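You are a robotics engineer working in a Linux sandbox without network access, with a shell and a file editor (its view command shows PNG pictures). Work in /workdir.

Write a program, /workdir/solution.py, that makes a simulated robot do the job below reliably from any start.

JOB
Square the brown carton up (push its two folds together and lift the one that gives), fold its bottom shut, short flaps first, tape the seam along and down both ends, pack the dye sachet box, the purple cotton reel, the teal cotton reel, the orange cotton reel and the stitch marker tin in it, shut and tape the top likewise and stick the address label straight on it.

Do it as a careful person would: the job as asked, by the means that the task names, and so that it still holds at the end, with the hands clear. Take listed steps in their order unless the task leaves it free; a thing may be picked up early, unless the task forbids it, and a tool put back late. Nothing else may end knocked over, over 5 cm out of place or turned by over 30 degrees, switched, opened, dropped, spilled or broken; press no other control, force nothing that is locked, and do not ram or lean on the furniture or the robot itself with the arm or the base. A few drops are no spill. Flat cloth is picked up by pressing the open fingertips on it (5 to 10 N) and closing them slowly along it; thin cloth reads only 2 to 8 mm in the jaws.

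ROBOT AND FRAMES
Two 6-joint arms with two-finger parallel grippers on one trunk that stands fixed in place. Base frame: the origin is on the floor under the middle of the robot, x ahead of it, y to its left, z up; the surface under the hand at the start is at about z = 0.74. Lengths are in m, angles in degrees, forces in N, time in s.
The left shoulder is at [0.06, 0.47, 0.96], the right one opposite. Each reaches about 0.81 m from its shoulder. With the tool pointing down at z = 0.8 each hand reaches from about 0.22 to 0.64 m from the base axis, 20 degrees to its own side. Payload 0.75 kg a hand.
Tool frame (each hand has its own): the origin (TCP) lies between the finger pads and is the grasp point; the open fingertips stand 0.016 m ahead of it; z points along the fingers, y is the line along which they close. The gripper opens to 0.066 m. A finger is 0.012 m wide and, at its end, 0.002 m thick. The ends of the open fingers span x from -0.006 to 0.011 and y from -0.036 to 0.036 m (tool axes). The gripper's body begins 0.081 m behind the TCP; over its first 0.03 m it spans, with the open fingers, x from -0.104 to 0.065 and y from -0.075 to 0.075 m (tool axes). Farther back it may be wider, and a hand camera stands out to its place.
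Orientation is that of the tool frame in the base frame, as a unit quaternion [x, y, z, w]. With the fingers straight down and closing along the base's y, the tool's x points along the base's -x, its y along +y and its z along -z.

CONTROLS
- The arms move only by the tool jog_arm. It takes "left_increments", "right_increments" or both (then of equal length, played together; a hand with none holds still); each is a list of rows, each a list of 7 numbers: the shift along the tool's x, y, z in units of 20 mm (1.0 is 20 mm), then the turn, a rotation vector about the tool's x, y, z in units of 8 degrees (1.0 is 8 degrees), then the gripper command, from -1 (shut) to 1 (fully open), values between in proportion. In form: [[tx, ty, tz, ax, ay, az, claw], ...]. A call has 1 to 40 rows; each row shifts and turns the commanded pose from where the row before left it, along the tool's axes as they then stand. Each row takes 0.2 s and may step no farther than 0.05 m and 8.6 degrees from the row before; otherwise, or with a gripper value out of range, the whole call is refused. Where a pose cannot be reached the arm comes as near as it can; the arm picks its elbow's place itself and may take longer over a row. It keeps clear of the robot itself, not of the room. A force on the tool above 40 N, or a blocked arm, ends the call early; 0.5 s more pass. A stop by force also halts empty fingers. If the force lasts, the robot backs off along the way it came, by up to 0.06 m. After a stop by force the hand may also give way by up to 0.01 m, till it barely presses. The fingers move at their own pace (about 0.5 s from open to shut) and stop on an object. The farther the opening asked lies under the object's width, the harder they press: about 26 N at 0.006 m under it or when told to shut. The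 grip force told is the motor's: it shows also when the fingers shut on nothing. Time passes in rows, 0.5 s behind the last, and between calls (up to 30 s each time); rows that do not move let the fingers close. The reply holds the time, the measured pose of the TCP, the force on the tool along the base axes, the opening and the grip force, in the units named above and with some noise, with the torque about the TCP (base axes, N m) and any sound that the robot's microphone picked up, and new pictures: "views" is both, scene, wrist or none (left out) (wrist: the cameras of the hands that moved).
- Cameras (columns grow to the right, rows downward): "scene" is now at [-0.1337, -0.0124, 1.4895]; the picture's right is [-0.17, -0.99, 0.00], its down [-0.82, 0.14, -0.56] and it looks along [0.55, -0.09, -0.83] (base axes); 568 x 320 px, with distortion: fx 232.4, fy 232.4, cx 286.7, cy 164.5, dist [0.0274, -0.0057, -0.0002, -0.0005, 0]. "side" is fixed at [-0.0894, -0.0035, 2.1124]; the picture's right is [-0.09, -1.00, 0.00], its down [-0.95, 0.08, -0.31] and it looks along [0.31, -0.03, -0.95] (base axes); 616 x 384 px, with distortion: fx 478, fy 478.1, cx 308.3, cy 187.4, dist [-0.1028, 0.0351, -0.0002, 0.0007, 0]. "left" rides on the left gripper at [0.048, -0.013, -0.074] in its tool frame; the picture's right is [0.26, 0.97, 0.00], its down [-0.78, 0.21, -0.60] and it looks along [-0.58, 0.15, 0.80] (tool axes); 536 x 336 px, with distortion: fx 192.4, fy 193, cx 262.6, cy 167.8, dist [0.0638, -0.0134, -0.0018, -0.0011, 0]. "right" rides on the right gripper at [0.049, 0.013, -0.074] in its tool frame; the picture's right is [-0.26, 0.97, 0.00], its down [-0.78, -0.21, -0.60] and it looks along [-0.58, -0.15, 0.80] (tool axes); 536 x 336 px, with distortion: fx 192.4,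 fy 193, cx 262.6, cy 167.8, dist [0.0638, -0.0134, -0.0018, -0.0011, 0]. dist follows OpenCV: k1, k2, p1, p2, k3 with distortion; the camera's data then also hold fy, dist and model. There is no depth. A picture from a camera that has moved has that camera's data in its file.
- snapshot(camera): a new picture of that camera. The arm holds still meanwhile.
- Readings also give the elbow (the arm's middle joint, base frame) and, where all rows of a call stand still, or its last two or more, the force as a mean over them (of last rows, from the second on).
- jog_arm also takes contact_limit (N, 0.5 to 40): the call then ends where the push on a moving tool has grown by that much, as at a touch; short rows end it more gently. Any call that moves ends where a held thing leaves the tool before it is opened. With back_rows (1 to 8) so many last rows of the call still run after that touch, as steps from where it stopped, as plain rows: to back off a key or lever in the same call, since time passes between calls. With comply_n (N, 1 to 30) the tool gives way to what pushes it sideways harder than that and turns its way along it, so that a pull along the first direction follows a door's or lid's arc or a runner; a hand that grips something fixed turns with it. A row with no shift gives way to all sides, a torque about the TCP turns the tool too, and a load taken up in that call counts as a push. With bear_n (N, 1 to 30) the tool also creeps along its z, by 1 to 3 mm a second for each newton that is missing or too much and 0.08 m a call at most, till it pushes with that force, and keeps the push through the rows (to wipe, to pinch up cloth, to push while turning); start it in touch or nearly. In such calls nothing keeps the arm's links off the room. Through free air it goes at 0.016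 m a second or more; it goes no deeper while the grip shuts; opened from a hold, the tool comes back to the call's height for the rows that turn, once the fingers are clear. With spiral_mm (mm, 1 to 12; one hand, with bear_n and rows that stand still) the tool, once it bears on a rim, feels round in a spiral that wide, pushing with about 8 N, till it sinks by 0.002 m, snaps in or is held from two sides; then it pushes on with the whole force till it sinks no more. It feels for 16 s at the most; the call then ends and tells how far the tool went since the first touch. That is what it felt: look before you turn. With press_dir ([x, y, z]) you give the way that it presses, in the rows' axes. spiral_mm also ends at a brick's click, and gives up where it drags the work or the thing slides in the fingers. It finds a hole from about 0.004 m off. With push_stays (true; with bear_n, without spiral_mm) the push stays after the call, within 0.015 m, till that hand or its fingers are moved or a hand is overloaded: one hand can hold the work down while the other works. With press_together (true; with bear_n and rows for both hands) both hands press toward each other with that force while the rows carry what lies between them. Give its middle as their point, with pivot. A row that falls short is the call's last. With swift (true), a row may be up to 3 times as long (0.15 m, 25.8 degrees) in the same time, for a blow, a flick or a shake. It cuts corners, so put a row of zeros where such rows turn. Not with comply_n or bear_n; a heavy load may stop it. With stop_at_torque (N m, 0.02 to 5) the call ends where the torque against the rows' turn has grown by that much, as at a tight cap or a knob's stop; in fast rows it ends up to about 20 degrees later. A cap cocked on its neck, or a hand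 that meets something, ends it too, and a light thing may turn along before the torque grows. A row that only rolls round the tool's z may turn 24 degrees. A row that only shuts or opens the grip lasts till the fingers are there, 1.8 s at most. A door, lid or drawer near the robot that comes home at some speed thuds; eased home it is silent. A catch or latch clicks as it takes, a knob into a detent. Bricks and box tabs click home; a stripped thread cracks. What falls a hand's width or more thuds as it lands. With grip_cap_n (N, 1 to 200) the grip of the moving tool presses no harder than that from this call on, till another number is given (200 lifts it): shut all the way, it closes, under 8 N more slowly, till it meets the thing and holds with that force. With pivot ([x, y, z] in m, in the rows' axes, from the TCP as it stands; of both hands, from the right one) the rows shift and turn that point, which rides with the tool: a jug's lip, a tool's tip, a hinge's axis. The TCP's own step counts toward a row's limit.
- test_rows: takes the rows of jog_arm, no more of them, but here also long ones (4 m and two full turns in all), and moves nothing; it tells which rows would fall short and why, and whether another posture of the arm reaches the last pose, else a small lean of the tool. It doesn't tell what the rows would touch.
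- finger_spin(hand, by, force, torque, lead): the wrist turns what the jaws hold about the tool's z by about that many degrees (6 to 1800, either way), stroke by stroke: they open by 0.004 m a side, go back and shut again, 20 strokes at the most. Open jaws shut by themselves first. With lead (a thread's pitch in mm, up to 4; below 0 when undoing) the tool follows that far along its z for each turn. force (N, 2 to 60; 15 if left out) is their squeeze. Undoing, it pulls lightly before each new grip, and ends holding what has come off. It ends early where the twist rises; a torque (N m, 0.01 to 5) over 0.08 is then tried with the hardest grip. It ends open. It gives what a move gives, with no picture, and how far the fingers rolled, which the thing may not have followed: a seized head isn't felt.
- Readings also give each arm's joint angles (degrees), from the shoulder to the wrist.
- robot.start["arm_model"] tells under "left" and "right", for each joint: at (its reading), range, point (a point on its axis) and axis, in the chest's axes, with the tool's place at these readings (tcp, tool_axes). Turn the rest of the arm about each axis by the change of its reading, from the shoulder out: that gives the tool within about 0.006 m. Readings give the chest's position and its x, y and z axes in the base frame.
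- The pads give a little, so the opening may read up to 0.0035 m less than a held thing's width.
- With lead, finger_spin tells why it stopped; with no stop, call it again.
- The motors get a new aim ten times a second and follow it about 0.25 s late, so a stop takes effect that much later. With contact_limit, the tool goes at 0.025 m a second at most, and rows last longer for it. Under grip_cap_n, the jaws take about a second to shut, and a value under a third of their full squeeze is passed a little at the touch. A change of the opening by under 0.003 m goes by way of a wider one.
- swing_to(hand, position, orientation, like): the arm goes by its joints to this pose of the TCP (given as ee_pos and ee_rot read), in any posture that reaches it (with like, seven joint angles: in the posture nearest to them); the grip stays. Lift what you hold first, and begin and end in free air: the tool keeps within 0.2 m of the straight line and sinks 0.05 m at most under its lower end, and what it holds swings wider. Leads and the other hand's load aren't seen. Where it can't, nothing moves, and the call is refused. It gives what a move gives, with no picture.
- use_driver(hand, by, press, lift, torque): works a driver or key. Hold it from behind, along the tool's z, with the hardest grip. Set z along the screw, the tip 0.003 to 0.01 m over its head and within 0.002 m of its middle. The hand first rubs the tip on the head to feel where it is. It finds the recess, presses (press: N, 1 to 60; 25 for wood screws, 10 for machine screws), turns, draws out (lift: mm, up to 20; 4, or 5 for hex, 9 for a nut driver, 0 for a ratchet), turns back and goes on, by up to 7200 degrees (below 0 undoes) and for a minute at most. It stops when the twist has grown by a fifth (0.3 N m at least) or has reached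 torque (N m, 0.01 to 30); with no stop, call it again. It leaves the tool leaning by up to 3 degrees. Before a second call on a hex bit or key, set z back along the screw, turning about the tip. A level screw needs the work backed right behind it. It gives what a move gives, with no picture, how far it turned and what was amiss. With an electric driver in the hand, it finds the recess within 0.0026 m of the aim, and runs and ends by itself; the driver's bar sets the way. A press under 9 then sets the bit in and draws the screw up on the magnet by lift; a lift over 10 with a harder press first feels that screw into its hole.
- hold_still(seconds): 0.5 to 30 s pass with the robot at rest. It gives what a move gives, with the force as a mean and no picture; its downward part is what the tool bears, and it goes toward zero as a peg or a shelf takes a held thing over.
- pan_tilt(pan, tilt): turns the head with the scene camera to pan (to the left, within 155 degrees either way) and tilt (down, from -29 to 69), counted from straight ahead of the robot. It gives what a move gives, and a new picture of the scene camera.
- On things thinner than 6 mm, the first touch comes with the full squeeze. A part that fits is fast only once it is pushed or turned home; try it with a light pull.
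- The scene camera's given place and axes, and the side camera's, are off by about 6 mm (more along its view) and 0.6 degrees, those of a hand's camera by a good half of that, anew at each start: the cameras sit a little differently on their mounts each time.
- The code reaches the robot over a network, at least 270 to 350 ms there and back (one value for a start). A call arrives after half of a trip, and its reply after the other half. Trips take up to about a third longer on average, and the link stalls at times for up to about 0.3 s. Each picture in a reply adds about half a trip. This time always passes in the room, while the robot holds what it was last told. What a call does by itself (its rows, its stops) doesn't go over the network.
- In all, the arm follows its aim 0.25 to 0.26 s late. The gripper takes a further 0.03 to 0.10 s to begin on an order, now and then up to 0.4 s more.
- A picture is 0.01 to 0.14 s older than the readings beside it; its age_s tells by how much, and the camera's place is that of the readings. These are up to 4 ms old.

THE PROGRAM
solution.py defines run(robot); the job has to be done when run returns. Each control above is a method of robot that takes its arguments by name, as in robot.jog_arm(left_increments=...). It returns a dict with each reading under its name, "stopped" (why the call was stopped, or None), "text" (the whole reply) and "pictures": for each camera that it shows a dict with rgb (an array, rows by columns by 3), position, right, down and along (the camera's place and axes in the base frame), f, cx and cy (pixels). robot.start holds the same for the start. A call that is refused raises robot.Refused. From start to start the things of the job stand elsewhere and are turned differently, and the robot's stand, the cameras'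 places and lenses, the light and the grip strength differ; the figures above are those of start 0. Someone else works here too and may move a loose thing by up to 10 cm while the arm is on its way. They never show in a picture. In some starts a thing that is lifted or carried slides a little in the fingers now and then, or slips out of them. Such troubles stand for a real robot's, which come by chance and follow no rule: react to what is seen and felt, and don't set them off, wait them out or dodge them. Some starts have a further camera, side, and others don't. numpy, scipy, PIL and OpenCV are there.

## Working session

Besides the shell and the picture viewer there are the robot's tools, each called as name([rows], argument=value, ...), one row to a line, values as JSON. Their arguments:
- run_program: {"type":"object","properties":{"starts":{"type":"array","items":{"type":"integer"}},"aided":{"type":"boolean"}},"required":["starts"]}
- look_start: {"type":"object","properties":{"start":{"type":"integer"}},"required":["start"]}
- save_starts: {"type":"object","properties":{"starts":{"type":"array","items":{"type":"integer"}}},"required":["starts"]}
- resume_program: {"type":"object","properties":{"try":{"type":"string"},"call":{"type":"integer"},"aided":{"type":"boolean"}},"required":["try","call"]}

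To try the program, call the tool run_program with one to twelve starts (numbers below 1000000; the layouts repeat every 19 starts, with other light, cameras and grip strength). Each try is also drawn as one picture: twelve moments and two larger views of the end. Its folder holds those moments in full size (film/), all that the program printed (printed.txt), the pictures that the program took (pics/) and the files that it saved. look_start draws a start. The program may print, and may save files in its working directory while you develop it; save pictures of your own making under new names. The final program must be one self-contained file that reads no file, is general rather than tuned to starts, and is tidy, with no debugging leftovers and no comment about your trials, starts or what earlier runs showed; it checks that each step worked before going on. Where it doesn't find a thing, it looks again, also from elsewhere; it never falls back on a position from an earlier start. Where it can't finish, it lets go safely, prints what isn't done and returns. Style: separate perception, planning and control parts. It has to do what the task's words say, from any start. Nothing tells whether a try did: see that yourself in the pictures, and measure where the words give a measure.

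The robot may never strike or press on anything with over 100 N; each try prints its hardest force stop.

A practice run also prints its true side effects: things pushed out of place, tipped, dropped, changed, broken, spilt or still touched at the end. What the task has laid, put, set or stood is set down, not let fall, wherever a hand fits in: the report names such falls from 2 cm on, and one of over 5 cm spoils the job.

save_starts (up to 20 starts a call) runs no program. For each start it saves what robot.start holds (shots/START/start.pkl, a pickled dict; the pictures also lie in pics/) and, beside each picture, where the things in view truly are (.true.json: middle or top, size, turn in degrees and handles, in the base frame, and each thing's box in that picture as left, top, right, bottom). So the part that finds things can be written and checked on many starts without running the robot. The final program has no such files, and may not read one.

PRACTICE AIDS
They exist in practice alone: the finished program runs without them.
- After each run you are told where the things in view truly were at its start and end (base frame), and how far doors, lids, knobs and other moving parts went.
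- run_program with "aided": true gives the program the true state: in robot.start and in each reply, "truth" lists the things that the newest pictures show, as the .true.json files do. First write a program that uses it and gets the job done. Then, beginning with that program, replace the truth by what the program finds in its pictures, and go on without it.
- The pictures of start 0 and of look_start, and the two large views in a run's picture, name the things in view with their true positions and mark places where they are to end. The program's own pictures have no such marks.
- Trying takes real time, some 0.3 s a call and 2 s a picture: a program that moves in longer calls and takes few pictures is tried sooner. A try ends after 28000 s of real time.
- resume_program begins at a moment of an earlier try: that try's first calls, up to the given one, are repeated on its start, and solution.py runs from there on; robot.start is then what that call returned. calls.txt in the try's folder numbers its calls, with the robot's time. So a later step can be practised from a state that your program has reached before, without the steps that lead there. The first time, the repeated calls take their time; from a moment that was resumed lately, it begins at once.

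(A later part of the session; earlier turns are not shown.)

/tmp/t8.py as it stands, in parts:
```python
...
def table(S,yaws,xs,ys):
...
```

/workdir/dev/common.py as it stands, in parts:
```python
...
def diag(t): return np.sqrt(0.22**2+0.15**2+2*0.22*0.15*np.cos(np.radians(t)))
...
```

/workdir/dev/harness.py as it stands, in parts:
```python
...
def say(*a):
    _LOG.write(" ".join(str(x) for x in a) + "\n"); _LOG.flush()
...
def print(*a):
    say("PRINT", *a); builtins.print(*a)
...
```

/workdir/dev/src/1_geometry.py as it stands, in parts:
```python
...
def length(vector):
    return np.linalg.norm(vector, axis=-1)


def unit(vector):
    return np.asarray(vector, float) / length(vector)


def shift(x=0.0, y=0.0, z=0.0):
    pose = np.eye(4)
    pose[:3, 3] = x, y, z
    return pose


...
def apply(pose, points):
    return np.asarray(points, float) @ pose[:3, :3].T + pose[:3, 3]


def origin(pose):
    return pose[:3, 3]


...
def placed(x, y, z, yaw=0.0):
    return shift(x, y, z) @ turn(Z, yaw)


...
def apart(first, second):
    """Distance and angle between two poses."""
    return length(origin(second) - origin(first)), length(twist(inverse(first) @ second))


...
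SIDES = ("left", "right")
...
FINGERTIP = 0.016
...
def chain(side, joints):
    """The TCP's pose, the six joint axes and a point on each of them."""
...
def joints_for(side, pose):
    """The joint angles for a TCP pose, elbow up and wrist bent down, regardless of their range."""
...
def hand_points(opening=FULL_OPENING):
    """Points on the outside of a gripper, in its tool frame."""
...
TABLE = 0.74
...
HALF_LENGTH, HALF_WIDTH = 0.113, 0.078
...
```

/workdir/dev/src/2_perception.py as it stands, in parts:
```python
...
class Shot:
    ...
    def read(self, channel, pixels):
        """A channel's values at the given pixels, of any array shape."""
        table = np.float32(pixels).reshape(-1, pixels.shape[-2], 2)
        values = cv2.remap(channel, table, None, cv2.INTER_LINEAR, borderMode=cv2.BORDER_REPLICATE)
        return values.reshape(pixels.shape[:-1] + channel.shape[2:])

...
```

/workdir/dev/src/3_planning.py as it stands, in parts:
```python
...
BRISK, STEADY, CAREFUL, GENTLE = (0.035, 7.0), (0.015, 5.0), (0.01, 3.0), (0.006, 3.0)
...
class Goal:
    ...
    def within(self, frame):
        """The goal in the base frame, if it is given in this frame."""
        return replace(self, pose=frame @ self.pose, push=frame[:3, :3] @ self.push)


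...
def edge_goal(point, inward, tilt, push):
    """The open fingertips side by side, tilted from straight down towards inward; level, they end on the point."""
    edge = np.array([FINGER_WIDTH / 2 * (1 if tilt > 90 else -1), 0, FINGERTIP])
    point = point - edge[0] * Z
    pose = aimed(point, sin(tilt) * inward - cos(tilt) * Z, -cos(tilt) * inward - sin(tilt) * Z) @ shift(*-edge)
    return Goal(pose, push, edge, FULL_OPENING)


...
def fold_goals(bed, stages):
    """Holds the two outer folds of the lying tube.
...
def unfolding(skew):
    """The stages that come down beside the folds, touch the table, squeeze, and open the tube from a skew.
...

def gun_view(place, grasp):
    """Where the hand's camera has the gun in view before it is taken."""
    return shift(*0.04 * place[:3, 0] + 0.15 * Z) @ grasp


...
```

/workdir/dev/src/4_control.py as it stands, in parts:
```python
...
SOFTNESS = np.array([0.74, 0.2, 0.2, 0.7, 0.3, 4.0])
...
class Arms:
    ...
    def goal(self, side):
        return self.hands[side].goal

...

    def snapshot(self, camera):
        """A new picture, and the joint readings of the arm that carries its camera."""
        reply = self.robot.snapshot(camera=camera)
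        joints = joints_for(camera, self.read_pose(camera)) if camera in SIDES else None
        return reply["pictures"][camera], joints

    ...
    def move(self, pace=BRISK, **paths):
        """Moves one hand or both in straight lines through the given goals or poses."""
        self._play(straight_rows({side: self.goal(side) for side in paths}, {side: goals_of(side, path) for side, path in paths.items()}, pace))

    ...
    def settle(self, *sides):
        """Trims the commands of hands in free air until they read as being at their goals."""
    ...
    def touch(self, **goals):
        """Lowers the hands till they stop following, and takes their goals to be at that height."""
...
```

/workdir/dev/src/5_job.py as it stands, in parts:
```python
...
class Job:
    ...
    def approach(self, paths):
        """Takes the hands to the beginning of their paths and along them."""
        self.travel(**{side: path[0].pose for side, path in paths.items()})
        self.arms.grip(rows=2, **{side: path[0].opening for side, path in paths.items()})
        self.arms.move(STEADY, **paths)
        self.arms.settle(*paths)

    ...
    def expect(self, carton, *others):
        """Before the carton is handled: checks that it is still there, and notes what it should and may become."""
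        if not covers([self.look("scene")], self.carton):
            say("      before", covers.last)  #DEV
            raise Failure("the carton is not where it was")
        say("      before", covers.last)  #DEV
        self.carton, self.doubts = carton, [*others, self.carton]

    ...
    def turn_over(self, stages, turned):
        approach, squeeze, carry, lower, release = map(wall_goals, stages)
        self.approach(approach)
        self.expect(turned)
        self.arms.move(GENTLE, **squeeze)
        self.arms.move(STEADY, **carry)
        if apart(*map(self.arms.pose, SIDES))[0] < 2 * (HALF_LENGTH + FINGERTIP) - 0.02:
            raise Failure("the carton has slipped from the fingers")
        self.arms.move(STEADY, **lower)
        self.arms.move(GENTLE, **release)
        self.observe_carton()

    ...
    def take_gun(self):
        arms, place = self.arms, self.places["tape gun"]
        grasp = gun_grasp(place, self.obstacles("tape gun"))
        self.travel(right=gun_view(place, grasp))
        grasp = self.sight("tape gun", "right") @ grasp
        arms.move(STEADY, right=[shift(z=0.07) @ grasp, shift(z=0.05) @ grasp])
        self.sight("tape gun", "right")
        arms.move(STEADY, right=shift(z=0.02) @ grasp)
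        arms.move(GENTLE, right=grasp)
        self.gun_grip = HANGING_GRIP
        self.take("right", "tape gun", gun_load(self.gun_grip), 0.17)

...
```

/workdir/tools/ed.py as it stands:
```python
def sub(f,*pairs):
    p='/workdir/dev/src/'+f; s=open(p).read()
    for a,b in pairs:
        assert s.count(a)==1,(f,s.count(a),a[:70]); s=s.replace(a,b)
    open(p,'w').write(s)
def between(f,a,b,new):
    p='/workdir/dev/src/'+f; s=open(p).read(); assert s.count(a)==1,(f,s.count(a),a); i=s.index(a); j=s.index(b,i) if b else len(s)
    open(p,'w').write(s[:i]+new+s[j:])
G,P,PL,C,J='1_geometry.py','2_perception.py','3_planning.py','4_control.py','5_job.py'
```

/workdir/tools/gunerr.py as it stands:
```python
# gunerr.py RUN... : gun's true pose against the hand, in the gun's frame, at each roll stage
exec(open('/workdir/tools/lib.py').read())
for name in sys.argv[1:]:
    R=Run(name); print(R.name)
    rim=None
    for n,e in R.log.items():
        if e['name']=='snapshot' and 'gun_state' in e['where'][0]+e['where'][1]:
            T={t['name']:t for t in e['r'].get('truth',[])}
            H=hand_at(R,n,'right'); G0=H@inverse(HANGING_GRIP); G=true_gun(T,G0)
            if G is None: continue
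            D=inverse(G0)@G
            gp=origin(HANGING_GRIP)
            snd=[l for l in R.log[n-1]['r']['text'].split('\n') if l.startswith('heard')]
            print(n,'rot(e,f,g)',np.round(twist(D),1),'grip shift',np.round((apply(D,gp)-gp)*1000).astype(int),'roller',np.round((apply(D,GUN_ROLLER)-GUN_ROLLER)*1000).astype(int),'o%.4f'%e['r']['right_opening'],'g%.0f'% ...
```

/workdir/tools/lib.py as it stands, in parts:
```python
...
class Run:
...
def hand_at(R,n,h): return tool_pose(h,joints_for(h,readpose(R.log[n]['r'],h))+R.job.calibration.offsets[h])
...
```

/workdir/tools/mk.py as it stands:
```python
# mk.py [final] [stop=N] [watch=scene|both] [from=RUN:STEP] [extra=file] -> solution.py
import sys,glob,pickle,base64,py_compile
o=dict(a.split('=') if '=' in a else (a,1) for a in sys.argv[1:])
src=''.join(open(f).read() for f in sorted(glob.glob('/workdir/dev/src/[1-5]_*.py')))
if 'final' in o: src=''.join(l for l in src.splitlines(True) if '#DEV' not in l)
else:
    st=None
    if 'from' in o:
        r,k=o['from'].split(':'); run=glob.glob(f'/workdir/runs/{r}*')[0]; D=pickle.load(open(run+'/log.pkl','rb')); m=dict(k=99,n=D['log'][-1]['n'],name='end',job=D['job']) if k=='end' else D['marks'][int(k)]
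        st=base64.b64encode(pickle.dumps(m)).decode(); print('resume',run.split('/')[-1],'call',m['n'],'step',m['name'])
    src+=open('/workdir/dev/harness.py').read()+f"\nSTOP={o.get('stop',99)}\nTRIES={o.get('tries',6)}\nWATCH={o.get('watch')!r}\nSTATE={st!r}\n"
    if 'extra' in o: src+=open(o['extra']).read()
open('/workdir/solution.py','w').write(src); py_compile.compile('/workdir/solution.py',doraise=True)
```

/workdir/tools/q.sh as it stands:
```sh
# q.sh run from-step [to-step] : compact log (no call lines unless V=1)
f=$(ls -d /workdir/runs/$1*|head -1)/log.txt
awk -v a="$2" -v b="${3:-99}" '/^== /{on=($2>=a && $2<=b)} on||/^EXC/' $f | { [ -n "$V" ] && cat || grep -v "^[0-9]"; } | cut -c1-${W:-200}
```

View /workdir/view/a.png

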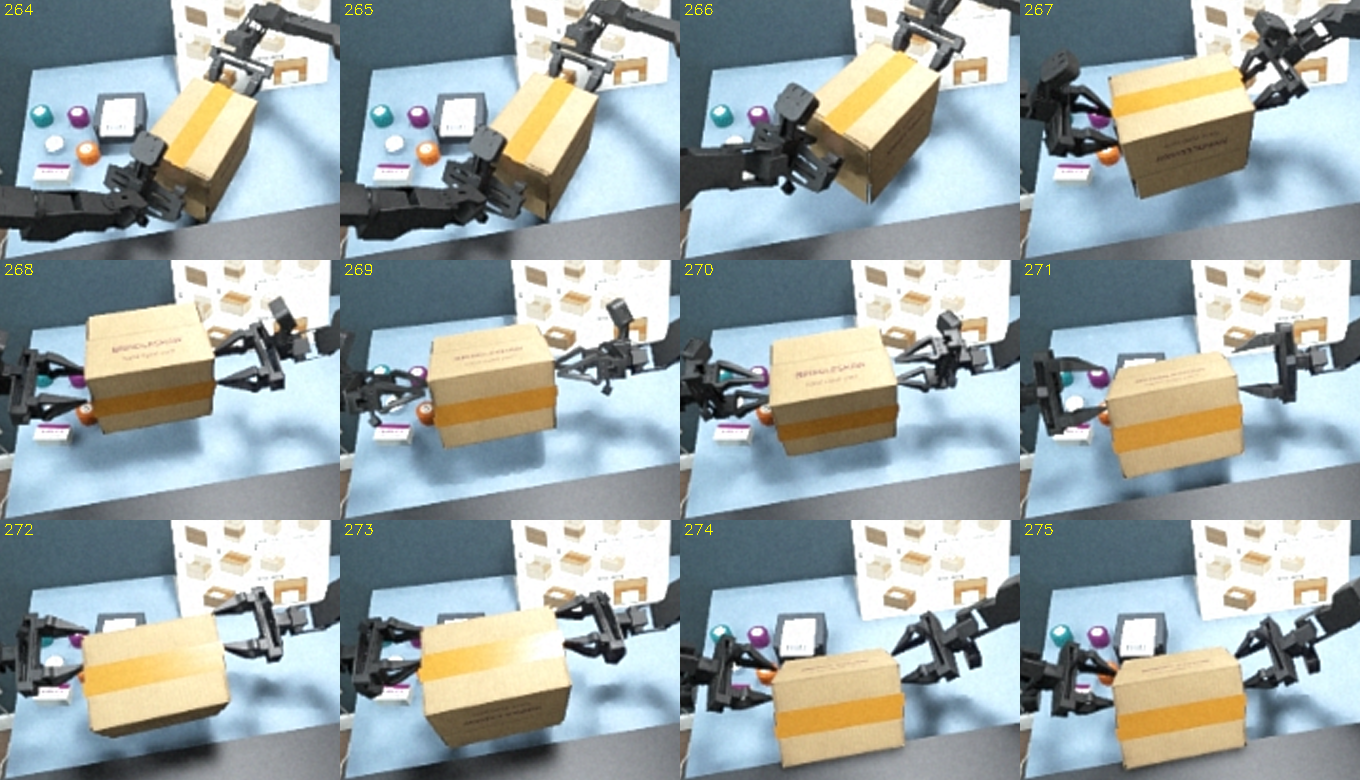

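```bash
cd /workdir; cat > tools/flip.py <<'E'
exec(open('/workdir/tools/lib.py').read())
for name in sys.argv[1:]:
    R=Run(name); print(R.name)
    for n,e in R.log.items():
        if e['name']=='jog_arm' and e['where'][0].startswith('turn_over') and n>R.marks[6]['n']:
            H={h:hand_at(R,n,h) for h in SIDES}
            tips={h:apply(H[h],np.array([[0,-0.034,FINGERTIP],[0,0.034,FINGERTIP]])) for h in SIDES}
            ax=unit(tips['right'].mean(0)-tips['left'].mean(0))
            if (tips['left'][1]-tips['left'][0])@(tips['right'][1]-tips['right'][0])<0: tips['right']=tips['right'][::-1]
            lead={h:np.degrees(np.arcsin(unit(tips[h][1]-tips[h][0])@ax)) for h in SIDES}
            F=[np.array(e['r'][h+'_wrist_force'])@ax for h in SIDES]
            print(' ',n,'gap %.1f'%(1000*length(tips['right'].mean(0)-tips['left'].mean(0))),'l %.1f r %.1f trapezoid %.1f'%(lead['left'],lead['right'],lead['left']-lead['right']),'F %.1f %.1f'%(-F[0],F[1]),'tilt %.0f'%np.degrees(np.arccos(abs(H['left'][:3,2]@ax))), 'q5',[round(joints_for(h,H[h])[4]) for h in SIDES])
E
python3 tools/flip.py 081_start4 078_start4 078_start1 078_start6 078_start7 073_start15 073_start0 | grep -v "gap [3-9]..\."
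```

```text
081_start4
  264 gap 226.5 l 1.9 r 1.5 trapezoid 0.3 F 6.4 14.9 tilt 40 q5 [29, 98]
  265 gap 226.5 l 1.9 r 1.1 trapezoid 0.8 F 7.7 9.9 tilt 40 q5 [30, 100]
  266 gap 225.6 l 1.7 r 0.6 trapezoid 1.0 F -2.8 13.5 tilt 40 q5 [23, 99]
  267 gap 228.1 l 1.2 r 0.5 trapezoid 0.6 F 12.5 2.3 tilt 41 q5 [34, 59]
  268 gap 221.8 l 1.5 r 0.5 trapezoid 1.0 F 4.1 4.8 tilt 11 q5 [65, 65]
  269 gap 221.2 l 1.5 r 0.6 trapezoid 0.9 F 6.8 5.7 tilt 3 q5 [75, 75]
  270 gap 220.3 l -0.4 r 0.5 trapezoid -0.9 F 6.3 6.3 tilt 3 q5 [75, 75]
  271 gap 218.7 l -3.0 r -0.4 trapezoid -2.6 F 5.3 3.7 tilt 3 q5 [75, 75]
  272 gap 218.4 l -3.2 r -0.2 trapezoid -3.0 F 4.5 3.7 tilt 3 q5 [75, 75]
  273 gap 218.7 l -2.5 r -0.1 trapezoid -2.4 F 3.8 5.5 tilt 3 q5 [75, 75]
  274 gap 232.5 l -0.1 r 0.3 trapezoid -0.4 F 15.7 12.7 tilt 39 q5 [38, 38]
  275 gap 235.3 l -0.2 r -0.6 trapezoid 0.4 F -1.7 -1.4 tilt 40 q5 [38, 38]
078_start4
  261 gap 226.5 l 2.2 r 1.7 trapezoid 0.5 F 8.6 9.8 tilt 40 q5 [30, 100]
  262 gap 221.0 l 0.8 r 1.0 trapezoid -0.1 F 6.5 5.9 tilt 3 q5 [75, 75]
  263 gap 221.7 l -0.1 r 1.4 trapezoid -1.6 F 3.2 4.4 tilt 1 q5 [75, 75]
  264 gap 233.9 l 0.5 r 0.4 trapezoid 0.1 F 7.4 7.2 tilt 41 q5 [38, 38]
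078_start1
  264 gap 233.5 l 3.1 r 2.6 trapezoid 0.5 F 9.6 11.1 tilt 41 q5 [28, 94]
  265 gap 231.3 l 2.4 r 2.8 trapezoid -0.4 F 10.8 10.1 tilt 4 q5 [76, 75]
  266 gap 231.1 l 2.2 r 2.1 trapezoid 0.1 F 12.1 13.1 tilt 2 q5 [76, 76]
  267 gap 241.3 l 2.3 r 2.5 trapezoid -0.2 F 10.2 12.7 tilt 41 q5 [38, 38]
078_start6
  222 gap 230.0 l 3.3 r 2.9 trapezoid 0.4 F 7.2 11.9 tilt 40 q5 [29, 93]
  223 gap 229.0 l 2.0 r 2.4 trapezoid -0.4 F 11.3 11.3 tilt 6 q5 [75, 77]
  224 gap 227.6 l 3.3 r 4.1 trapezoid -0.8 F 9.7 8.7 tilt 3 q5 [74, 77]
  225 gap 239.0 l 3.7 r 3.3 trapezoid 0.4 F 10.9 9.8 tilt 42 q5 [36, 38]
078_start7
  228 gap 231.8 l 3.3 r 3.1 trapezoid 0.2 F 7.9 14.3 tilt 39 q5 [32, 103]
  229 gap 228.9 l 3.1 r 3.2 trapezoid -0.1 F 11.7 12.0 tilt 4 q5 [76, 75]
  230 gap 229.0 l 3.1 r 3.2 trapezoid -0.1 F 13.2 13.7 tilt 4 q5 [76, 76]
  231 gap 240.5 l 3.2 r 2.7 trapezoid 0.5 F 15.2 13.5 tilt 39 q5 [38, 38]
073_start15
  174 gap 231.4 l 1.4 r 1.0 trapezoid 0.4 F 4.0 7.3 tilt 39 q5 [37, 105]
  175 gap 227.2 l 2.0 r 2.1 trapezoid -0.1 F 3.5 3.2 tilt 2 q5 [76, 75]
  176 gap 238.8 l 2.3 r 2.6 trapezoid -0.3 F 5.8 4.0 tilt 40 q5 [39, 38]
  177 gap 238.9 l 2.4 r 2.6 trapezoid -0.2 F 4.9 4.6 tilt 41 q5 [38, 38]
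073_start0
  243 gap 229.1 l 1.4 r 0.9 trapezoid 0.5 F 3.8 5.4 tilt 39 q5 [35, 101]
  244 gap 226.4 l 2.1 r 1.8 trapezoid 0.3 F 4.2 4.2 tilt 2 q5 [76, 76]
  245 gap 238.2 l 3.3 r 3.1 trapezoid 0.1 F 6.3 5.7 tilt 40 q5 [38, 38]
```

```bash
cd /workdir; sed -n 95,375p dev/src/1_geometry.py; python3 tools/gunerr.py 078_start5 | head -4 | cut -c1-150; V=1 W=190 tools/q.sh 078_start5 5 5 | head -9
```

```text
def placed(x, y, z, yaw=0.0):
    return shift(x, y, z) @ turn(Z, yaw)


def aimed(point, z_axis, x_towards):
    """The pose at a point with the given z axis, its x axis as near to x_towards as may be."""
    z_axis = unit(z_axis)
    x_axis = unit(x_towards - z_axis * (z_axis @ x_towards))
    pose = shift(*point)
    pose[:3, :3] = np.column_stack([x_axis, np.cross(z_axis, x_axis), z_axis])
    return pose


def blend(first, second, share):
    pose = first @ spin(share * twist(inverse(first) @ second))
    pose[:3, 3] = origin(first) + share * (origin(second) - origin(first))
    return pose


def apart(first, second):
    """Distance and angle between two poses."""
    return length(origin(second) - origin(first)), length(twist(inverse(first) @ second))


def grid(*axes):
    return np.array(list(itertools.product(*axes)), float)


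# ---- The robot -----------------------------------------------------------------------

SIDES = ("left", "right")
OUTWARD = {"left": 1.0, "right": -1.0}
SHOULDER = {side: np.array([0.06, 0.47 * OUTWARD[side], 0.96]) for side in SIDES}
UPPER_ARM, FOREARM, WRIST_TO_TCP = np.hypot(0.3, 0.06), 0.3, 0.2
LONGEST_SPAN = 0.596
ELBOW_KINK = np.degrees(np.arctan2(0.06, 0.3))
JOINT_RANGE = np.array([[-170, -100, 28, -170, 8, -171], [170, 66, 174, 170, 122, 171]], float)
FLANGE_TO_TOOL = aimed((WRIST_TO_TCP, 0, 0), X, -Z)
FULL_OPENING = 0.066
FINGERTIP = 0.016
FINGER_WIDTH = 0.012
CAMERA_PLACE = {side: np.array([0.0485, -0.013 * OUTWARD[side], -0.074]) for side in SIDES}
CAMERA_AXIS = {side: unit([-0.58, 0.15 * OUTWARD[side], 0.8]) for side in SIDES}


def chain(side, joints):
    """The TCP's pose, the six joint axes and a point on each of them."""
    sense = -OUTWARD[side]
    base = shift(*SHOULDER[side]) @ spin(Z * sense * joints[0])
    elbow = origin(base @ spin(Y * (joints[1] + ELBOW_KINK)) @ shift(z=UPPER_ARM))
    forearm = base @ spin(Y * (joints[1] + joints[2] - 90))
    forearm[:3, 3] = wrist = elbow + FOREARM * forearm[:3, 0]
    rolled = forearm @ spin(X * sense * joints[3])
    bent = rolled @ spin(Y * joints[4])
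    axes = [sense * Z, base[:3, 1], base[:3, 1], sense * forearm[:3, 0], rolled[:3, 1], sense * bent[:3, 0]]
    points = [SHOULDER[side], SHOULDER[side], elbow, wrist, wrist, wrist]
    return bent @ spin(X * sense * joints[5]) @ FLANGE_TO_TOOL, np.array(axes), np.array(points)


def tool_pose(side, joints):
    return chain(side, joints)[0]


def joints_for(side, pose):
    """The joint angles for a TCP pose, elbow up and wrist bent down, regardless of their range."""
    sense = -OUTWARD[side]
    wrist = origin(pose) - WRIST_TO_TCP * pose[:3, 2] - SHOULDER[side]
    span = min(length(wrist), UPPER_ARM + FOREARM - 1e-6)
    at_shoulder = np.arccos(np.clip((UPPER_ARM**2 + span**2 - FOREARM**2) / (2 * UPPER_ARM * span), -1, 1))
    at_elbow = np.arccos((UPPER_ARM**2 + FOREARM**2 - span**2) / (2 * UPPER_ARM * FOREARM))
    bearing = np.degrees(np.arctan2(wrist[1], wrist[0]))
    lift = np.degrees(np.arctan2(length(wrist[:2]), wrist[2]) - at_shoulder) - ELBOW_KINK
    elbow = 180 - np.degrees(at_elbow) + ELBOW_KINK
    rest = (spin(Z * bearing) @ spin(Y * (lift + elbow - 90))).T[:3, :3] @ pose[:3, :3] @ FLANGE_TO_TOOL[:3, :3].T
    roll, bend, last = np.degrees([np.arctan2(rest[1, 0], -rest[2, 0]), np.arccos(np.clip(rest[0, 0], -1, 1)),
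                                   np.arctan2(rest[0, 1], rest[0, 2])])
    return np.array([sense * bearing, lift, elbow, sense * roll, bend, sense * last])


def within_reach(side, pose):
    """A pose, drawn a little towards the shoulder if it would stretch the arm out."""
    wrist = origin(pose) - WRIST_TO_TCP * pose[:3, 2] - SHOULDER[side]
    return shift(*-np.clip(length(wrist) - LONGEST_SPAN, 0, 0.015) * unit(wrist)) @ pose


def joint_margin(joints):
    """Degrees left to the nearest end of a joint's range; negative beyond it."""
    return min(np.min(joints - JOINT_RANGE[0]), np.min(JOINT_RANGE[1] - joints))


@cache
def hand_points(opening=FULL_OPENING):
    """Points on the outside of a gripper, in its tool frame."""
    fingers = [grid((0.0025 - wide, 0.0025 + wide), (-opening / 2 - thick, opening / 2 + thick), (z,))
               for z, wide, thick in ((FINGERTIP, 0.006, 0.003), (0.0, 0.01, 0.008), (-0.017, 0.016, 0.016),
                                      (-0.033, 0.022, 0.024), (-0.05, 0.028, 0.029), (-0.062, 0.025, 0.029))]
    body = [grid((-0.018, 0.022), (-0.075, -0.04, 0.04, 0.075), (-0.076, -0.1)), grid((-0.03, 0.03), (-0.035, 0.035), (-0.081, -0.14, -0.2))]
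    cameras = [grid((-0.104, -0.065), (-0.022, 0.022), (-0.091, -0.135)), grid((0.055, 0.065), (-0.02, 0.02), (-0.072, -0.09))]
    return np.vstack(fingers + body + cameras)


def arm_points(side, joints, held):
    """Points on the outside of the forearm, and the given points of the tool frame."""
    pose, _, points = chain(side, joints)
    forearm = points[3] + np.linspace(0, 1, 5)[:, None] * (points[2] - points[3])
    return np.vstack([apply(pose, held), *(forearm + 0.035 * way for way in (X, -X, Y, -Y, -Z))])


def fingertips(point, pointing, x_towards):
    """The TCP pose that has the middle between the fingertips at a point."""
    return aimed(point, pointing, x_towards) @ shift(z=-FINGERTIP)


# ---- The things of the job -----------------------------------------------------------

TABLE = 0.74

CARD = 0.003
HALF_LENGTH, HALF_WIDTH = 0.113, 0.078
WALL, FLAP = 0.101, 0.076
FLAT_SKEW, FLAT_HEIGHT = 2.0, 0.0112

REEL, TIN = (0.049, 0.049, 0.042), (0.049, 0.049, 0.026)
ITEMS = {"dye sachet box": (0.075, 0.04, 0.03), "purple cotton reel": REEL, "teal cotton reel": REEL,
         "orange cotton reel": REEL, "stitch marker tin": TIN}

LABEL_HEIGHT, LABEL_LENGTH, LABEL_WIDTH = 0.815, 0.114, 0.076

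# The tape gun's frame: x along the handle towards the roller, z along the roll's axle.
GUN_SIZE = (0.31, 0.125, 0.058)
GUN_HUB, GUN_HANDLE, GUN_ROLLER = np.array([[0.04, 0.007, 0], [-0.093, -0.017, 0], [0.139, -0.048, 0]])
ROLL_RADIUS, ROLLER_RADIUS = 0.055, 0.015


def outside(beyond):
    """The distance from a shape, given how far a point lies beyond each pair of its sides."""
    return length(np.maximum(beyond, 0)) + np.minimum(beyond.max(axis=-1), 0)


@dataclass(frozen=True)
class Box:
    """A block, by the pose of its middle and its half sizes."""
    pose: np.ndarray
    half: np.ndarray

    def corners(self):
        return apply(self.pose, grid((-1, 1), (-1, 1), (-1, 1)) * self.half)

    def distance(self, points):
        """How far points are from the block; negative inside it."""
        return outside(np.abs(apply(inverse(self.pose), points)) - self.half)

    def hit(self, eye, points):
        """Which of the rays from eye through the points meet the block."""
        local = inverse(self.pose)
        start = apply(local, eye)
        rays = apply(local, points) - start + 1e-12
        near, far = (-self.half - start) / rays, (self.half - start) / rays
        return np.minimum(near, far).max(axis=-1) < np.maximum(near, far).min(axis=-1)


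class Drum(Box):
    """The upright cylinder that fills a block."""

    def corners(self):
        return apply(self.pose, [(cos(angle), sin(angle), end) for angle in range(0, 360, 30) for end in (-1, 1)] * self.half)

    def distance(self, points):
        local = apply(inverse(self.pose), points)
        return outside(np.stack([length(local[..., :2]), np.abs(local[..., 2])], axis=-1) - self.half[1:])


def block(pose, size):
    """A block of the given size that stands on a pose."""
    return Box(pose @ shift(z=size[2] / 2), np.array(size) / 2)


BASE_PLATE = block(shift(0, 0, 0.755), (0.354, 1.4, 0.078))


def hand_bulk(pose):
    return [Box(pose @ shift(z=-0.09), np.array([0.03, 0.075, 0.106])), Box(pose @ shift(-0.02, 0, -0.11), np.array([0.085, 0.025, 0.036]))]


def bulk(name, place):
    """The room that a thing takes at its place on the table."""
    if name == "leaflet":
        return [block(place @ turn(Y, 20) @ shift(0.1), (0.2, 0.42, 0.285))]
    if name == "label feeder":
        return [block(place @ shift(0.026), (0.118, 0.12, LABEL_HEIGHT - TABLE))]
    if name == "address label":
        return bulk("label feeder", place) + [block(place @ shift(z=LABEL_HEIGHT - TABLE - 0.01), (LABEL_LENGTH, LABEL_WIDTH, 0.01))]
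    box = block(place, ITEMS.get(name, GUN_SIZE))
    return [Drum(box.pose, box.half) if box.half[0] == box.half[1] else box]


def bulks(places, *without):
    return [box for name, place in places.items() if name not in without for box in bulk(name, place)]


def gun_blocks(gun):
    """The tape gun's roll and handle, which have warm colours."""
    roll = [Box(gun @ shift(*GUN_HUB) @ turn(Z, angle), np.array([ROLL_RADIUS, 0.0147, 0.024])) for angle in range(0, 180, 30)]
    return roll + [Box(gun @ shift(*GUN_HANDLE), np.array([0.062, 0.0115, 0.016]))]


@dataclass(frozen=True)
class Carton:
    """The carton as a tube of four walls with a flap at both ends of each.

    Its frame has x along the long walls and z through the tube. Skew is the angle between
    a long and a short wall. The flaps of the upper (+z) and lower end are listed for the
    walls at -y, +x, +y, -x, by how far they are folded in.
    """
    pose: np.ndarray
    skew: float = 90.0
    upper: tuple = (0.0, 0.0, 0.0, 0.0)
    lower: tuple = (0.0, 0.0, 0.0, 0.0)

    @property
    def rim(self):
        """The frame in the middle of the upper end, level with the outside of its shut flaps."""
        return self.pose @ shift(z=WALL / 2 + CARD / 2)

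    @property
    def lying(self):
        return abs(self.pose[2, 2]) < 0.5

    def with_flaps(self, long=None, short=None):
        """The carton with both long or both short flaps of its upper end at another angle."""
        angles = zip(self.upper, (long, short) * 2)
        return replace(self, upper=tuple(old if new is None else new for old, new in angles))

    def folds(self):
        """The four folds between the walls, at mid-height and on the inside, in the carton's frame."""
        long, short = (HALF_LENGTH - CARD) * X, (HALF_WIDTH - CARD) * (cos(self.skew) * X + sin(self.skew) * Y)
        return np.array([-long - short, long - short, long + short, -long + short])

    def panels(self):
        folds, boxes = self.folds(), []
        for index, (start, end) in enumerate(zip(folds, np.roll(folds, -1, axis=0))):
            span = length(end - start)
            wall = self.pose @ aimed((start + end) / 2, Z, end - start) @ shift(y=-CARD / 2)
            boxes.append(Box(wall, np.array([span, CARD, WALL]) / 2))
            hinge = WALL / 2 - CARD * (index % 2)
            for way, angle in ((1, self.upper[index]), (-1, self.lower[index])):
                flap = wall @ shift(z=way * hinge) @ turn(X, -way * angle) @ shift(z=way * FLAP / 2)
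                boxes.append(Box(flap, np.array([span - 2 * CARD, CARD, FLAP]) / 2))
        return boxes

    def corners(self):
        return np.vstack([panel.corners() for panel in self.panels()])

    def bulk(self):
        corners = apply(inverse(self.pose), self.corners())
        low, high = corners.min(axis=0), corners.max(axis=0)
        return Box(self.pose @ shift(*(low + high) / 2), (high - low) / 2)

    def resting(self):
        """Raised or lowered so that it touches the table."""
        return replace(self, pose=shift(z=TABLE - self.corners()[:, 2].min()) @ self.pose)

    def place(self):
        """For the standing tube, the level frame on the table under its middle."""
        return placed(*origin(self.pose)[:2], TABLE, heading(self.pose))

    def bed(self):
        """For the lying tube, the level frame on the table under the middle of its lowest wall."""
        return placed(*apply(self.pose, self.folds()[:2].mean(axis=0))[:2], TABLE, heading(self.pose))


SHUT = (90.0,) * 4


def lying_carton(bed, skew=FLAT_SKEW):
    across = HALF_WIDTH - CARD
    return Carton(bed @ shift(across * cos(skew), 0, CARD + across * sin(skew)) @ turn(X, 90), skew)


def standing_carton(place, lower=(0.0,) * 4):
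    return Carton(place, lower=lower).resting()
078_start5
278 rot(e,f,g) [ 5.6 13.8 -0.5] grip shift [ 9 -9 -3] roller [  5  -9 -53] o0.0219 g23 
282 rot(e,f,g) [ 3.3 13.4  5.3] grip shift [ 12 -10  -3] roller [ 11   9 -49] o0.0227 g23 rip, rip
284 rot(e,f,g) [-17.7   1.4  11.8] grip shift [13 -7  3] roller [15 36  2] o0.0284 g23 rip, rip, rip
== 5 tape the bottom (call 263)
    tape gun ([0.444, -0.669], 18) 0.81
266 t567 take_gun:2288 jog_ | r [ 0.394 -0.707  0.814] e[-3 -5  3] r0.8
    tape gun ([0.445, -0.669], 16) 0.67
268 t570 take_gun:2290 jog_ | r [ 0.391 -0.706  0.785] e[-6 -4  4] r1.0
269 t571 take_gun:2291 jog_ | r [ 0.392 -0.708  0.765] e[-5 -6  4] r1.0
270 t573 take:2107 jog_ | r [ 0.393 -0.708  0.765] e[-4 -6  4] r1.4 o0.0221
271 t578 take:2113 jog_ | r [ 0.393 -0.706  0.935] e[-4 -4  4] r0.9 o0.0219
      before in 0.998 around 0.14
```

```bash
cd /workdir; cat > dev/x_fine.py <<'E'
CALL_ROWS = 14
_wg = wall_goals
def wall_goals(stages):
    return {s: [replace(g, opening=0.036) for g in p] for s, p in _wg(stages).items()}
E
python3 tools/mk.py tries=1 from=078_start4:6 stop=7 watch=scene extra=dev/x_fine.py
```

```text
resume 078_start4 call 253 step turn the carton upright
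```

resume_program(try="078_start4", call=253, aided=true)

```text
start 4: the program ran to its end; ended at 638 s after 21 calls; force stops 0; side effects: none; picture: runs/082_start4/film.png
truly, at the start (base frame, m): dye sachet box middle [0.397, 0.239, 0.755], turned -101.0 degrees; brown carton inside top [0.294, -0.227, 0.818], turned -73.0 degrees; purple cotton reel middle [0.323, -0.002, 0.761], turned -87.0 degrees; teal cotton reel middle [0.276, 0.072, 0.761], turned -81.0 degrees; orange cotton reel middle [0.405, 0.013, 0.761], turned -78.0 degrees; stitch marker tin middle [0.485, 0.241, 0.753], turned 11.0 degrees; address label middle [0.497, 0.077, 0.815], turned -97.0 degrees; brown carton left wall middle [0.327, -0.181, 0.748], turned to 2.0 degrees (shut 90.0, open 0.0); brown carton left top flap middle [0.408, -0.157, 0.748], turned to 0.0 degrees (shut 90.0, open 0.0); brown carton front top flap middle [0.422, -0.189, 0.742], turned to 0.0 degrees (shut 90.0, open 0.0); label feeder middle [0.523, 0.073, 0.777], turned -97.0 degrees; brown carton left bottom flap middle [0.245, -0.205, 0.748], turned to 0.0 degrees (shut 90.0, open 0.0); brown carton front bottom flap middle [0.251, -0.24, 0.742], turned to 0.0 degrees (shut 90.0, open 0.0); brown carton back wall middle [0.379, -0.358, 0.751], turned to 178.0 degrees (shut 90.0, open 0.0); brown carton back top flap middle [0.465, -0.333, 0.751], turned to 0.0 degrees (shut 90.0, open 0.0); brown carton back bottom flap middle [0.294, -0.384, 0.751], turned to 0.0 degrees (shut 90.0, open 0.0)
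truly, at the end (base frame, m): brown carton middle [0.39, -0.005, 0.792], turned -93.0 degrees; dye sachet box middle [0.397, 0.239, 0.755], turned -101.0 degrees; purple cotton reel middle [0.563, 0.184, 0.761], turned -132.0 degrees; teal cotton reel middle [0.583, 0.278, 0.761], turned -35.0 degrees; orange cotton reel middle [0.44, 0.16, 0.761], turned -124.0 degrees; stitch marker tin middle [0.485, 0.241, 0.753], turned 11.0 degrees; address label middle [0.497, 0.077, 0.815], turned -97.0 degrees; brown carton right top flap middle [0.308, -0.116, 0.877], turned to 0.0 degrees (shut 90.0, open 0.0); brown carton left top flap middle [0.318, 0.107, 0.877], turned to 0.0 degrees (shut 90.0, open 0.0); brown carton back top flap middle [0.236, -0.004, 0.881], turned to 0.2 degrees (shut 90.0, open 0.0); brown carton right wall middle [0.308, -0.116, 0.792], turned to 87.4 degrees (shut 90.0, open 0.0); brown carton left wall middle [0.318, 0.107, 0.792], turned to 87.4 degrees (shut 90.0, open 0.0); brown carton front top flap middle [0.389, -0.005, 0.881], turned to 1.3 degrees (shut 90.0, open 0.0); brown carton right bottom flap middle [0.308, -0.079, 0.752], turned to 100.1 degrees (shut 90.0, open 0.0); brown carton back wall middle [0.236, -0.004, 0.792], turned to 92.6 degrees (shut 90.0, open 0.0); brown carton left bottom flap middle [0.318, 0.07, 0.752], turned to 100.3 degrees (shut 90.0, open 0.0)
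truly, parts that move: brown carton left wall turns from 90 (shut) to 0 (open) degrees: 2 at the start, 2 to 87.4 on the way, 87.4 at the end; brown carton left top flap turns from 90 (shut) to 0 (open) degrees: 0 at the start, 0 to 0 on the way, 0 at the end; brown carton front top flap turns from 90 (shut) to 0 (open) degrees: 0 at the start, 0 to 1.3 on the way, 1.3 at the end; brown carton left bottom flap turns from 90 (shut) to 0 (open) degrees: 0 at the start, 0 to 103.6 on the way, 100.3 at the end; brown carton front bottom flap turns from 90 (shut) to 0 (open) degrees: 0 at the start, 0 to 90.5 on the way, 90.5 at the end; brown carton back wall turns from 90 (shut) to 0 (open) degrees: 178 at the start, 92.6 to 178 on the way, 92.6 at the end; brown carton back top flap turns from 90 (shut) to 0 (open) degrees: 0 at the start, 0 to 0.2 on the way, 0.2 at the end; brown carton back bottom flap turns from 90 (shut) to 0 (open) degrees: 0 at the start, 0 to 90.6 on the way, 90.5 at the end
```

```bash
cd /workdir; V=1 W=190 tools/q.sh 082_start4 6 7 | grep "TRUE" | sed 's/ [bf]B.*//' | tail -12; python3 tools/flip.py 082_start4
```

```text
      TRUE in [0.357, -0.101, 0.911] yaw -40.0 tilt 90
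      TRUE in [0.354, -0.1, 0.932] yaw -38.0 tilt 90
      TRUE in [0.341, -0.053, 1.025] yaw -64.0 tilt 88
      TRUE in [0.334, -0.004, 1.034] yaw -89.0 tilt 89
      TRUE in [0.382, -0.004, 1.007] yaw -90.0 tilt 154
      TRUE in [0.377, -0.003, 0.947] yaw -92.0 tilt 137
      TRUE in [0.341, -0.001, 0.928] yaw -93.0 tilt 91
      TRUE in [0.315, 0.0, 0.768] yaw -93.0 tilt 92
      TRUE in [0.313, -0.001, 0.748] yaw -93.0 tilt 90 bW=93
      TRUE in [0.313, -0.001, 0.748] yaw -93.0 tilt 90 lB=100 lW=87 rB=100 rW=87
      TRUE tilt 90 bW=93 lB=100 lW=87 rB=100 rW=87
082_start4
  261 gap 226.9 l 1.6 r 0.8 trapezoid 0.8 F 8.0 10.8 tilt 40 q5 [30, 101]
  262 gap 226.0 l 1.3 r -0.3 trapezoid 1.7 F -2.2 9.9 tilt 40 q5 [11, 79]
  263 gap 220.8 l 1.5 r 0.9 trapezoid 0.6 F 8.2 6.4 tilt 5 q5 [70, 70]
  264 gap 220.3 l 1.4 r 1.1 trapezoid 0.3 F 6.6 5.4 tilt 2 q5 [75, 75]
  265 gap 221.0 l 0.5 r 1.9 trapezoid -1.4 F 7.7 8.5 tilt 1 q5 [75, 75]
  266 gap 220.6 l 0.7 r 1.7 trapezoid -1.0 F 6.3 6.3 tilt 1 q5 [75, 75]
  267 gap 233.2 l 1.3 r 1.6 trapezoid -0.3 F 9.7 9.8 tilt 39 q5 [37, 38]
  268 gap 294.7 l 0.7 r 0.6 trapezoid 0.1 F -5.6 -4.8 tilt 40 q5 [41, 41]
  269 gap 326.5 l 0.1 r 0.4 trapezoid -0.3 F -3.5 -3.1 tilt 40 q5 [42, 42]
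```

```bash
cd /workdir; python3 - <<'E'
exec(open('/workdir/tools/ed.py').read())
sub(PL,('''def wall_goals(stages):
    """Presses the open fingertips on the middles of both short walls.

    A stage gives the frame in the tube's middle, the hands' tilt in it, their squeeze and their gap.
    """
    def goal_at(end, frame, tilt, force, gap=0.0):
        return edge_goal(end * (HALF_LENGTH + gap) * X, -end * X, tilt, -end * force * X).within(frame)
''','''def wall_goals(stages, slack=0.0):
    """Presses the half-open fingertips on the middles of both short walls, which are felt to lie slack farther in.

    A stage gives the frame in the tube's middle, the hands' tilt in it, their squeeze and their gap.
    """
    def goal_at(end, frame, tilt, force, gap=0.0):
        return replace(edge_goal(end * (HALF_LENGTH + gap - slack) * X, -end * X, tilt, -end * force * X), opening=0.036).within(frame)
'''),
('''def gun_view(place, grasp):''','''def on_fingertips(pose):
    """The pose raised or lowered till the open fingertips touch the table."""
    return shift(z=TABLE - apply(pose, hand_points())[:, 2].min()) @ pose


def gun_view(place, grasp):'''))
sub(C,('''    def snapshot(self, camera):''','''    def slack(self):
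        """How much nearer to the middle between them the hands are than their goals."""
        return (apart(*(self.goal(side).pose for side in SIDES))[0] - apart(*map(self.pose, SIDES))[0]) / 2

    def snapshot(self, camera):'''))
sub(J,('''        approach, squeeze, carry, lower, release = map(wall_goals, stages)
        self.approach(approach)
        self.expect(turned)
        self.arms.move(GENTLE, **squeeze)
        self.arms.move(STEADY, **carry)
        if apart(*map(self.arms.pose, SIDES))[0] < 2 * (HALF_LENGTH + FINGERTIP) - 0.02:
''','''        approach, squeeze = map(wall_goals, stages[:2])
        self.approach(approach)
        self.expect(turned)
        self.arms.move(GENTLE, **squeeze)
        slack = np.clip(self.arms.slack(), 0, 0.006)
        carry, lower, release = (wall_goals(part, slack) for part in stages[2:])
        self.arms.move(STEADY, **carry)
        say("      slack", round(slack * 1000, 1), round(self.arms.slack() * 1000, 1))  #DEV
        if self.arms.slack() > 0.005:
'''),
('''        arms.move(STEADY, right=shift(z=0.02) @ grasp)
        arms.move(GENTLE, right=grasp)
''','''        arms.move(STEADY, right=shift(z=0.015) @ grasp)
        arms.settle("right")
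        arms.touch(right=on_fingertips(grasp))
        arms.move(GENTLE, right=grasp)
'''))
E
for s in 5 4; do V=1 W=190 tools/q.sh 078_start$s 1 1 | grep -A1 " square:" | grep -v "touch\|snap\|look_at\|^--" | awk '!/ F\[/ && /square/ {next} {print}' | head -12; done
```

```text
147 t283 square:2213 jog_ | l [ 0.297 -0.09   0.765] e[-18 -17   7] r2.6 F[ 2 -6  0] T0.26 | r [ 0.332 -0.449  0.762] e[-1 12  2] r1.3 F[ 1 -1 -4] T0.23
148 t292 square:2214 jog_ | l [ 0.315 -0.087  0.828] e[ -3  49 -75] r24.8 F[ 5 -9 -7] T0.28 | r [ 0.328 -0.357  0.895] e[  2 -49  -5] r5.9 F[-2  0 -5] T0.22
149 t297 square:2214 jog_ | l [ 0.318 -0.139  0.909] e[ 0 -3  7] r0.9 F[-1  1 -3] T0.27 | r [ 0.325 -0.306  0.901] e[-1  3  1] r0.5 F[-5 -3  1] T0.27
195 t387 square:2213 jog_ | l [ 0.321 -0.078  0.759] e[-2 -5  2] r0.3 F[-4 16  2] T0.18 | r [ 0.337 -0.459  0.762] e[-1  3  2] r0.6 F[  8 -10  -4] T0.21
196 t396 square:2214 jog_ | l [ 0.323 -0.081  0.818] e[ -3  56 -85] r26.1 F[ 5 -4 -8] T0.28 | r [ 0.335 -0.363  0.898] e[  2 -53  -2] r5.8 F[ 1 -4  3] T0.24
197 t400 square:2214 jog_ | l [ 0.325 -0.135  0.899] e[ 0  2 -4] r0.7 F[-5 20 -3] T0.76 | r [ 0.336 -0.32   0.906] e[  4 -10   6] r1.9 F[ -9 -19  19] T1.04
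123 t248 square:2213 jog_ | l [ 0.321 -0.077  0.763] e[-25 -20   6] r2.8 F[0 0 1] T0.12 | r [ 0.334 -0.432  0.761] e[-1 13  1] r1.4 F[ 5 -1 -5] T0.11
124 t257 square:2214 jog_ | l [ 0.341 -0.068  0.821] e[ -3  52 -82] r25.7 F[ 7 -9 -7] T0.27 | r [ 0.337 -0.342  0.893] e[ -2 -49  -7] r6.0 F[ 1  0 -4] T0.16
125 t262 square:2214 jog_ | l [ 0.34  -0.122  0.901] e[-4 -2 -2] r0.4 F[ 0  1 -7] T0.23 | r [ 0.339 -0.29   0.899] e[ 0  2 -1] r0.4 F[-6 -3  0] T0.25
152 t317 square:2213 jog_ | l [ 0.331 -0.052  0.758] e[-9 -7  1] r0.2 F[-7 20  2] T0.16 | r [ 0.34  -0.43   0.761] e[2 4 2] r0.5 F[ 7 -8 -6] T0.16
153 t326 square:2214 jog_ | l [ 0.339 -0.054  0.818] e[ -1  55 -85] r26.1 F[ 6 -5 -8] T0.23 | r [ 0.343 -0.336  0.895] e[  4 -54  -5] r5.9 F[ 0 -3 -3] T0.18
154 t331 square:2214 jog_ | l [ 0.34  -0.106  0.899] e[ 1  3 -4] r0.6 F[-2 11 -8] T0.52 | r [ 0.344 -0.285  0.904] e[ 5 -3  4] r1.1 F[-11 -12  14] T0.40
```

```bash
cd /workdir; python3 - <<'E'
exec(open('/workdir/tools/lib.py').read())
for bed in (placed(0.324,-0.19,TABLE,-87),placed(0.34,-0.17,TABLE,-92),placed(0.37,-0.1,TABLE,-90),placed(0.33,-0.04,TABLE,-90)):
    G=fold_goals(bed,unfolding(2)[2])
    for side in SIDES:
        g=G[side][-1]; j=joints_for(side,g.pose); pose,axes,pts=chain(side,j); p=apply(pose,g.contact)
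        J=np.cross(axes,p-pts).T; Cm=J@np.diag(np.radians(SOFTNESS))@J.T*1000
        print(side,origin(bed)[:2],'offset mm',(Cm@g.push).round(1),'C diag',np.diag(Cm).round(2),'yz',Cm[1,2].round(2),'xy',Cm[0,1].round(2),'xz',Cm[0,2].round(2),j.round())
E
V=1 W=190 tools/q.sh 078_start5 1 1 | awk '$1>=138 && $1<=147 || $1>=186 && $1<=195' | grep -v snap
```

```text
left [ 0.324 -0.19 ] offset mm [-17.6 -16.5   7.8] C diag [4.34 1.55 1.68] yz -0.82 xy 1.65 xz 0.38 [ 63.  56.  59.   7.  52. -28.]
right [ 0.324 -0.19 ] offset mm [-3.6 14.3 -0.4] C diag [1.18 1.18 0.32] yz -0.01 xy -0.23 xz 0.39 [  -8.   19.  136.   27.   31. -125.]
left [ 0.34 -0.17] offset mm [-23.2 -20.3   7.1] C diag [4.09 1.72 1.64] yz -0.79 xy 1.74 xz 0.41 [ 59.  55.  60.  10.  53. -38.]
right [ 0.34 -0.17] offset mm [-2.6 13.1  0.3] C diag [1.21 1.1  0.31] yz 0.01 xy -0.25 xz 0.39 [  -4.   18.  138.   31.   28. -120.]
left [ 0.37 -0.1 ] offset mm [-19.1 -21.9   6.6] C diag [3.24 1.9  1.39] yz -0.71 xy 1.54 xz 0.49 [ 52.  47.  77.  12.  45. -45.]
right [ 0.37 -0.1 ] offset mm [-3.8 16.8  1.4] C diag [1.31 1.4  0.46] yz 0.12 xy -0.31 xz 0.49 [  10.   22.  129.   29.   30. -106.]
left [ 0.33 -0.04] offset mm [-12.3 -18.6   6.2] C diag [2.58 1.62 1.05] yz -0.63 xy 0.98 xz 0.47 [ 52.  36.  99.  15.  34. -50.]
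right [ 0.33 -0.04] offset mm [-3.3 14.1  2.5] C diag [1.43 1.17 0.44] yz 0.22 xy -0.27 xz 0.45 [ 23.  20. 134.  33.  25. -97.]
138 t273 approach:1958 jog_ | l [ 0.317 -0.06   0.768] e[ 3 -2  2] r0.8
139 t274 approach:1958 jog_ | l [ 0.313 -0.057  0.764] e[-2  1 -2] r0.4
140 t275 approach:1958 jog_ | l [ 0.314 -0.059  0.768] e[ 0 -1  2] r0.1
142 t277 square:2212 jog_ | l [ 0.317 -0.061  0.762] e[ 2 -3  5] r0.7 | r [ 0.334 -0.478  0.758] e[ 0 -2  1] r0.3
143 t278 square:2212 jog_ | l [ 0.317 -0.06   0.761] e[ 2 -3  4] r0.6 | r [ 0.334 -0.478  0.757] e[ 0 -2  0] r0.2
144 t279 square:2212 jog_ | l [ 0.316 -0.06   0.762] e[ 2 -3  4] r0.5 | r [ 0.334 -0.478  0.757] e[ 0 -2  0] r0.3
145 t280 square:2212 jog_ | l [ 0.317 -0.061  0.763] e[ 3 -4  6] r0.9 | r [ 0.334 -0.478  0.759] e[ 0 -2  2] r0.4
146 t281 square:2212 jog_ | l [ 0.317 -0.061  0.765] e[ 3 -4  8] r0.9
147 t283 square:2213 jog_ | l [ 0.297 -0.09   0.765] e[-18 -17   7] r2.6 F[ 2 -6  0] T0.26 | r [ 0.332 -0.449  0.762] e[-1 12  2] r1.3 F[ 1 -1 -4] T0.23
187 t377 approach:1956 jog_ | l [ 0.322 -0.059  0.817] e[-1 -1  0] r0.5 | r [ 0.34  -0.476  0.819] e[1 1 2] r0.5
188 t379 approach:1957 jog_ | l [ 0.322 -0.059  0.768] e[-1 -1  2] r0.5 | r [ 0.338 -0.477  0.768] e[-1  0  2] r0.2
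190 t381 square:2212 jog_ | l [ 0.321 -0.058  0.757] e[-2  0  0] r0.4 | r [ 0.338 -0.477  0.758] e[-1  0  1] r0.3
191 t382 square:2212 jog_ | l [ 0.321 -0.058  0.758] e[-1  0  1] r0.4 | r [ 0.337 -0.477  0.758] e[-2  0  1] r0.2
192 t383 square:2212 jog_ | l [ 0.322 -0.058  0.76 ] e[-1  0  3] r0.2 | r [ 0.337 -0.477  0.758] e[-2  0  1] r0.4
193 t384 square:2212 jog_ | r [ 0.337 -0.477  0.759] e[-2  0  2] r0.5
194 t385 square:2212 jog_ | r [ 0.337 -0.478  0.761] e[-2 -1  4] r0.9
195 t387 square:2213 jog_ | l [ 0.321 -0.078  0.759] e[-2 -5  2] r0.3 F[-4 16  2] T0.18 | r [ 0.337 -0.459  0.762] e[-1  3  2] r0.6 F[  8 -10  -4] T0.21
```

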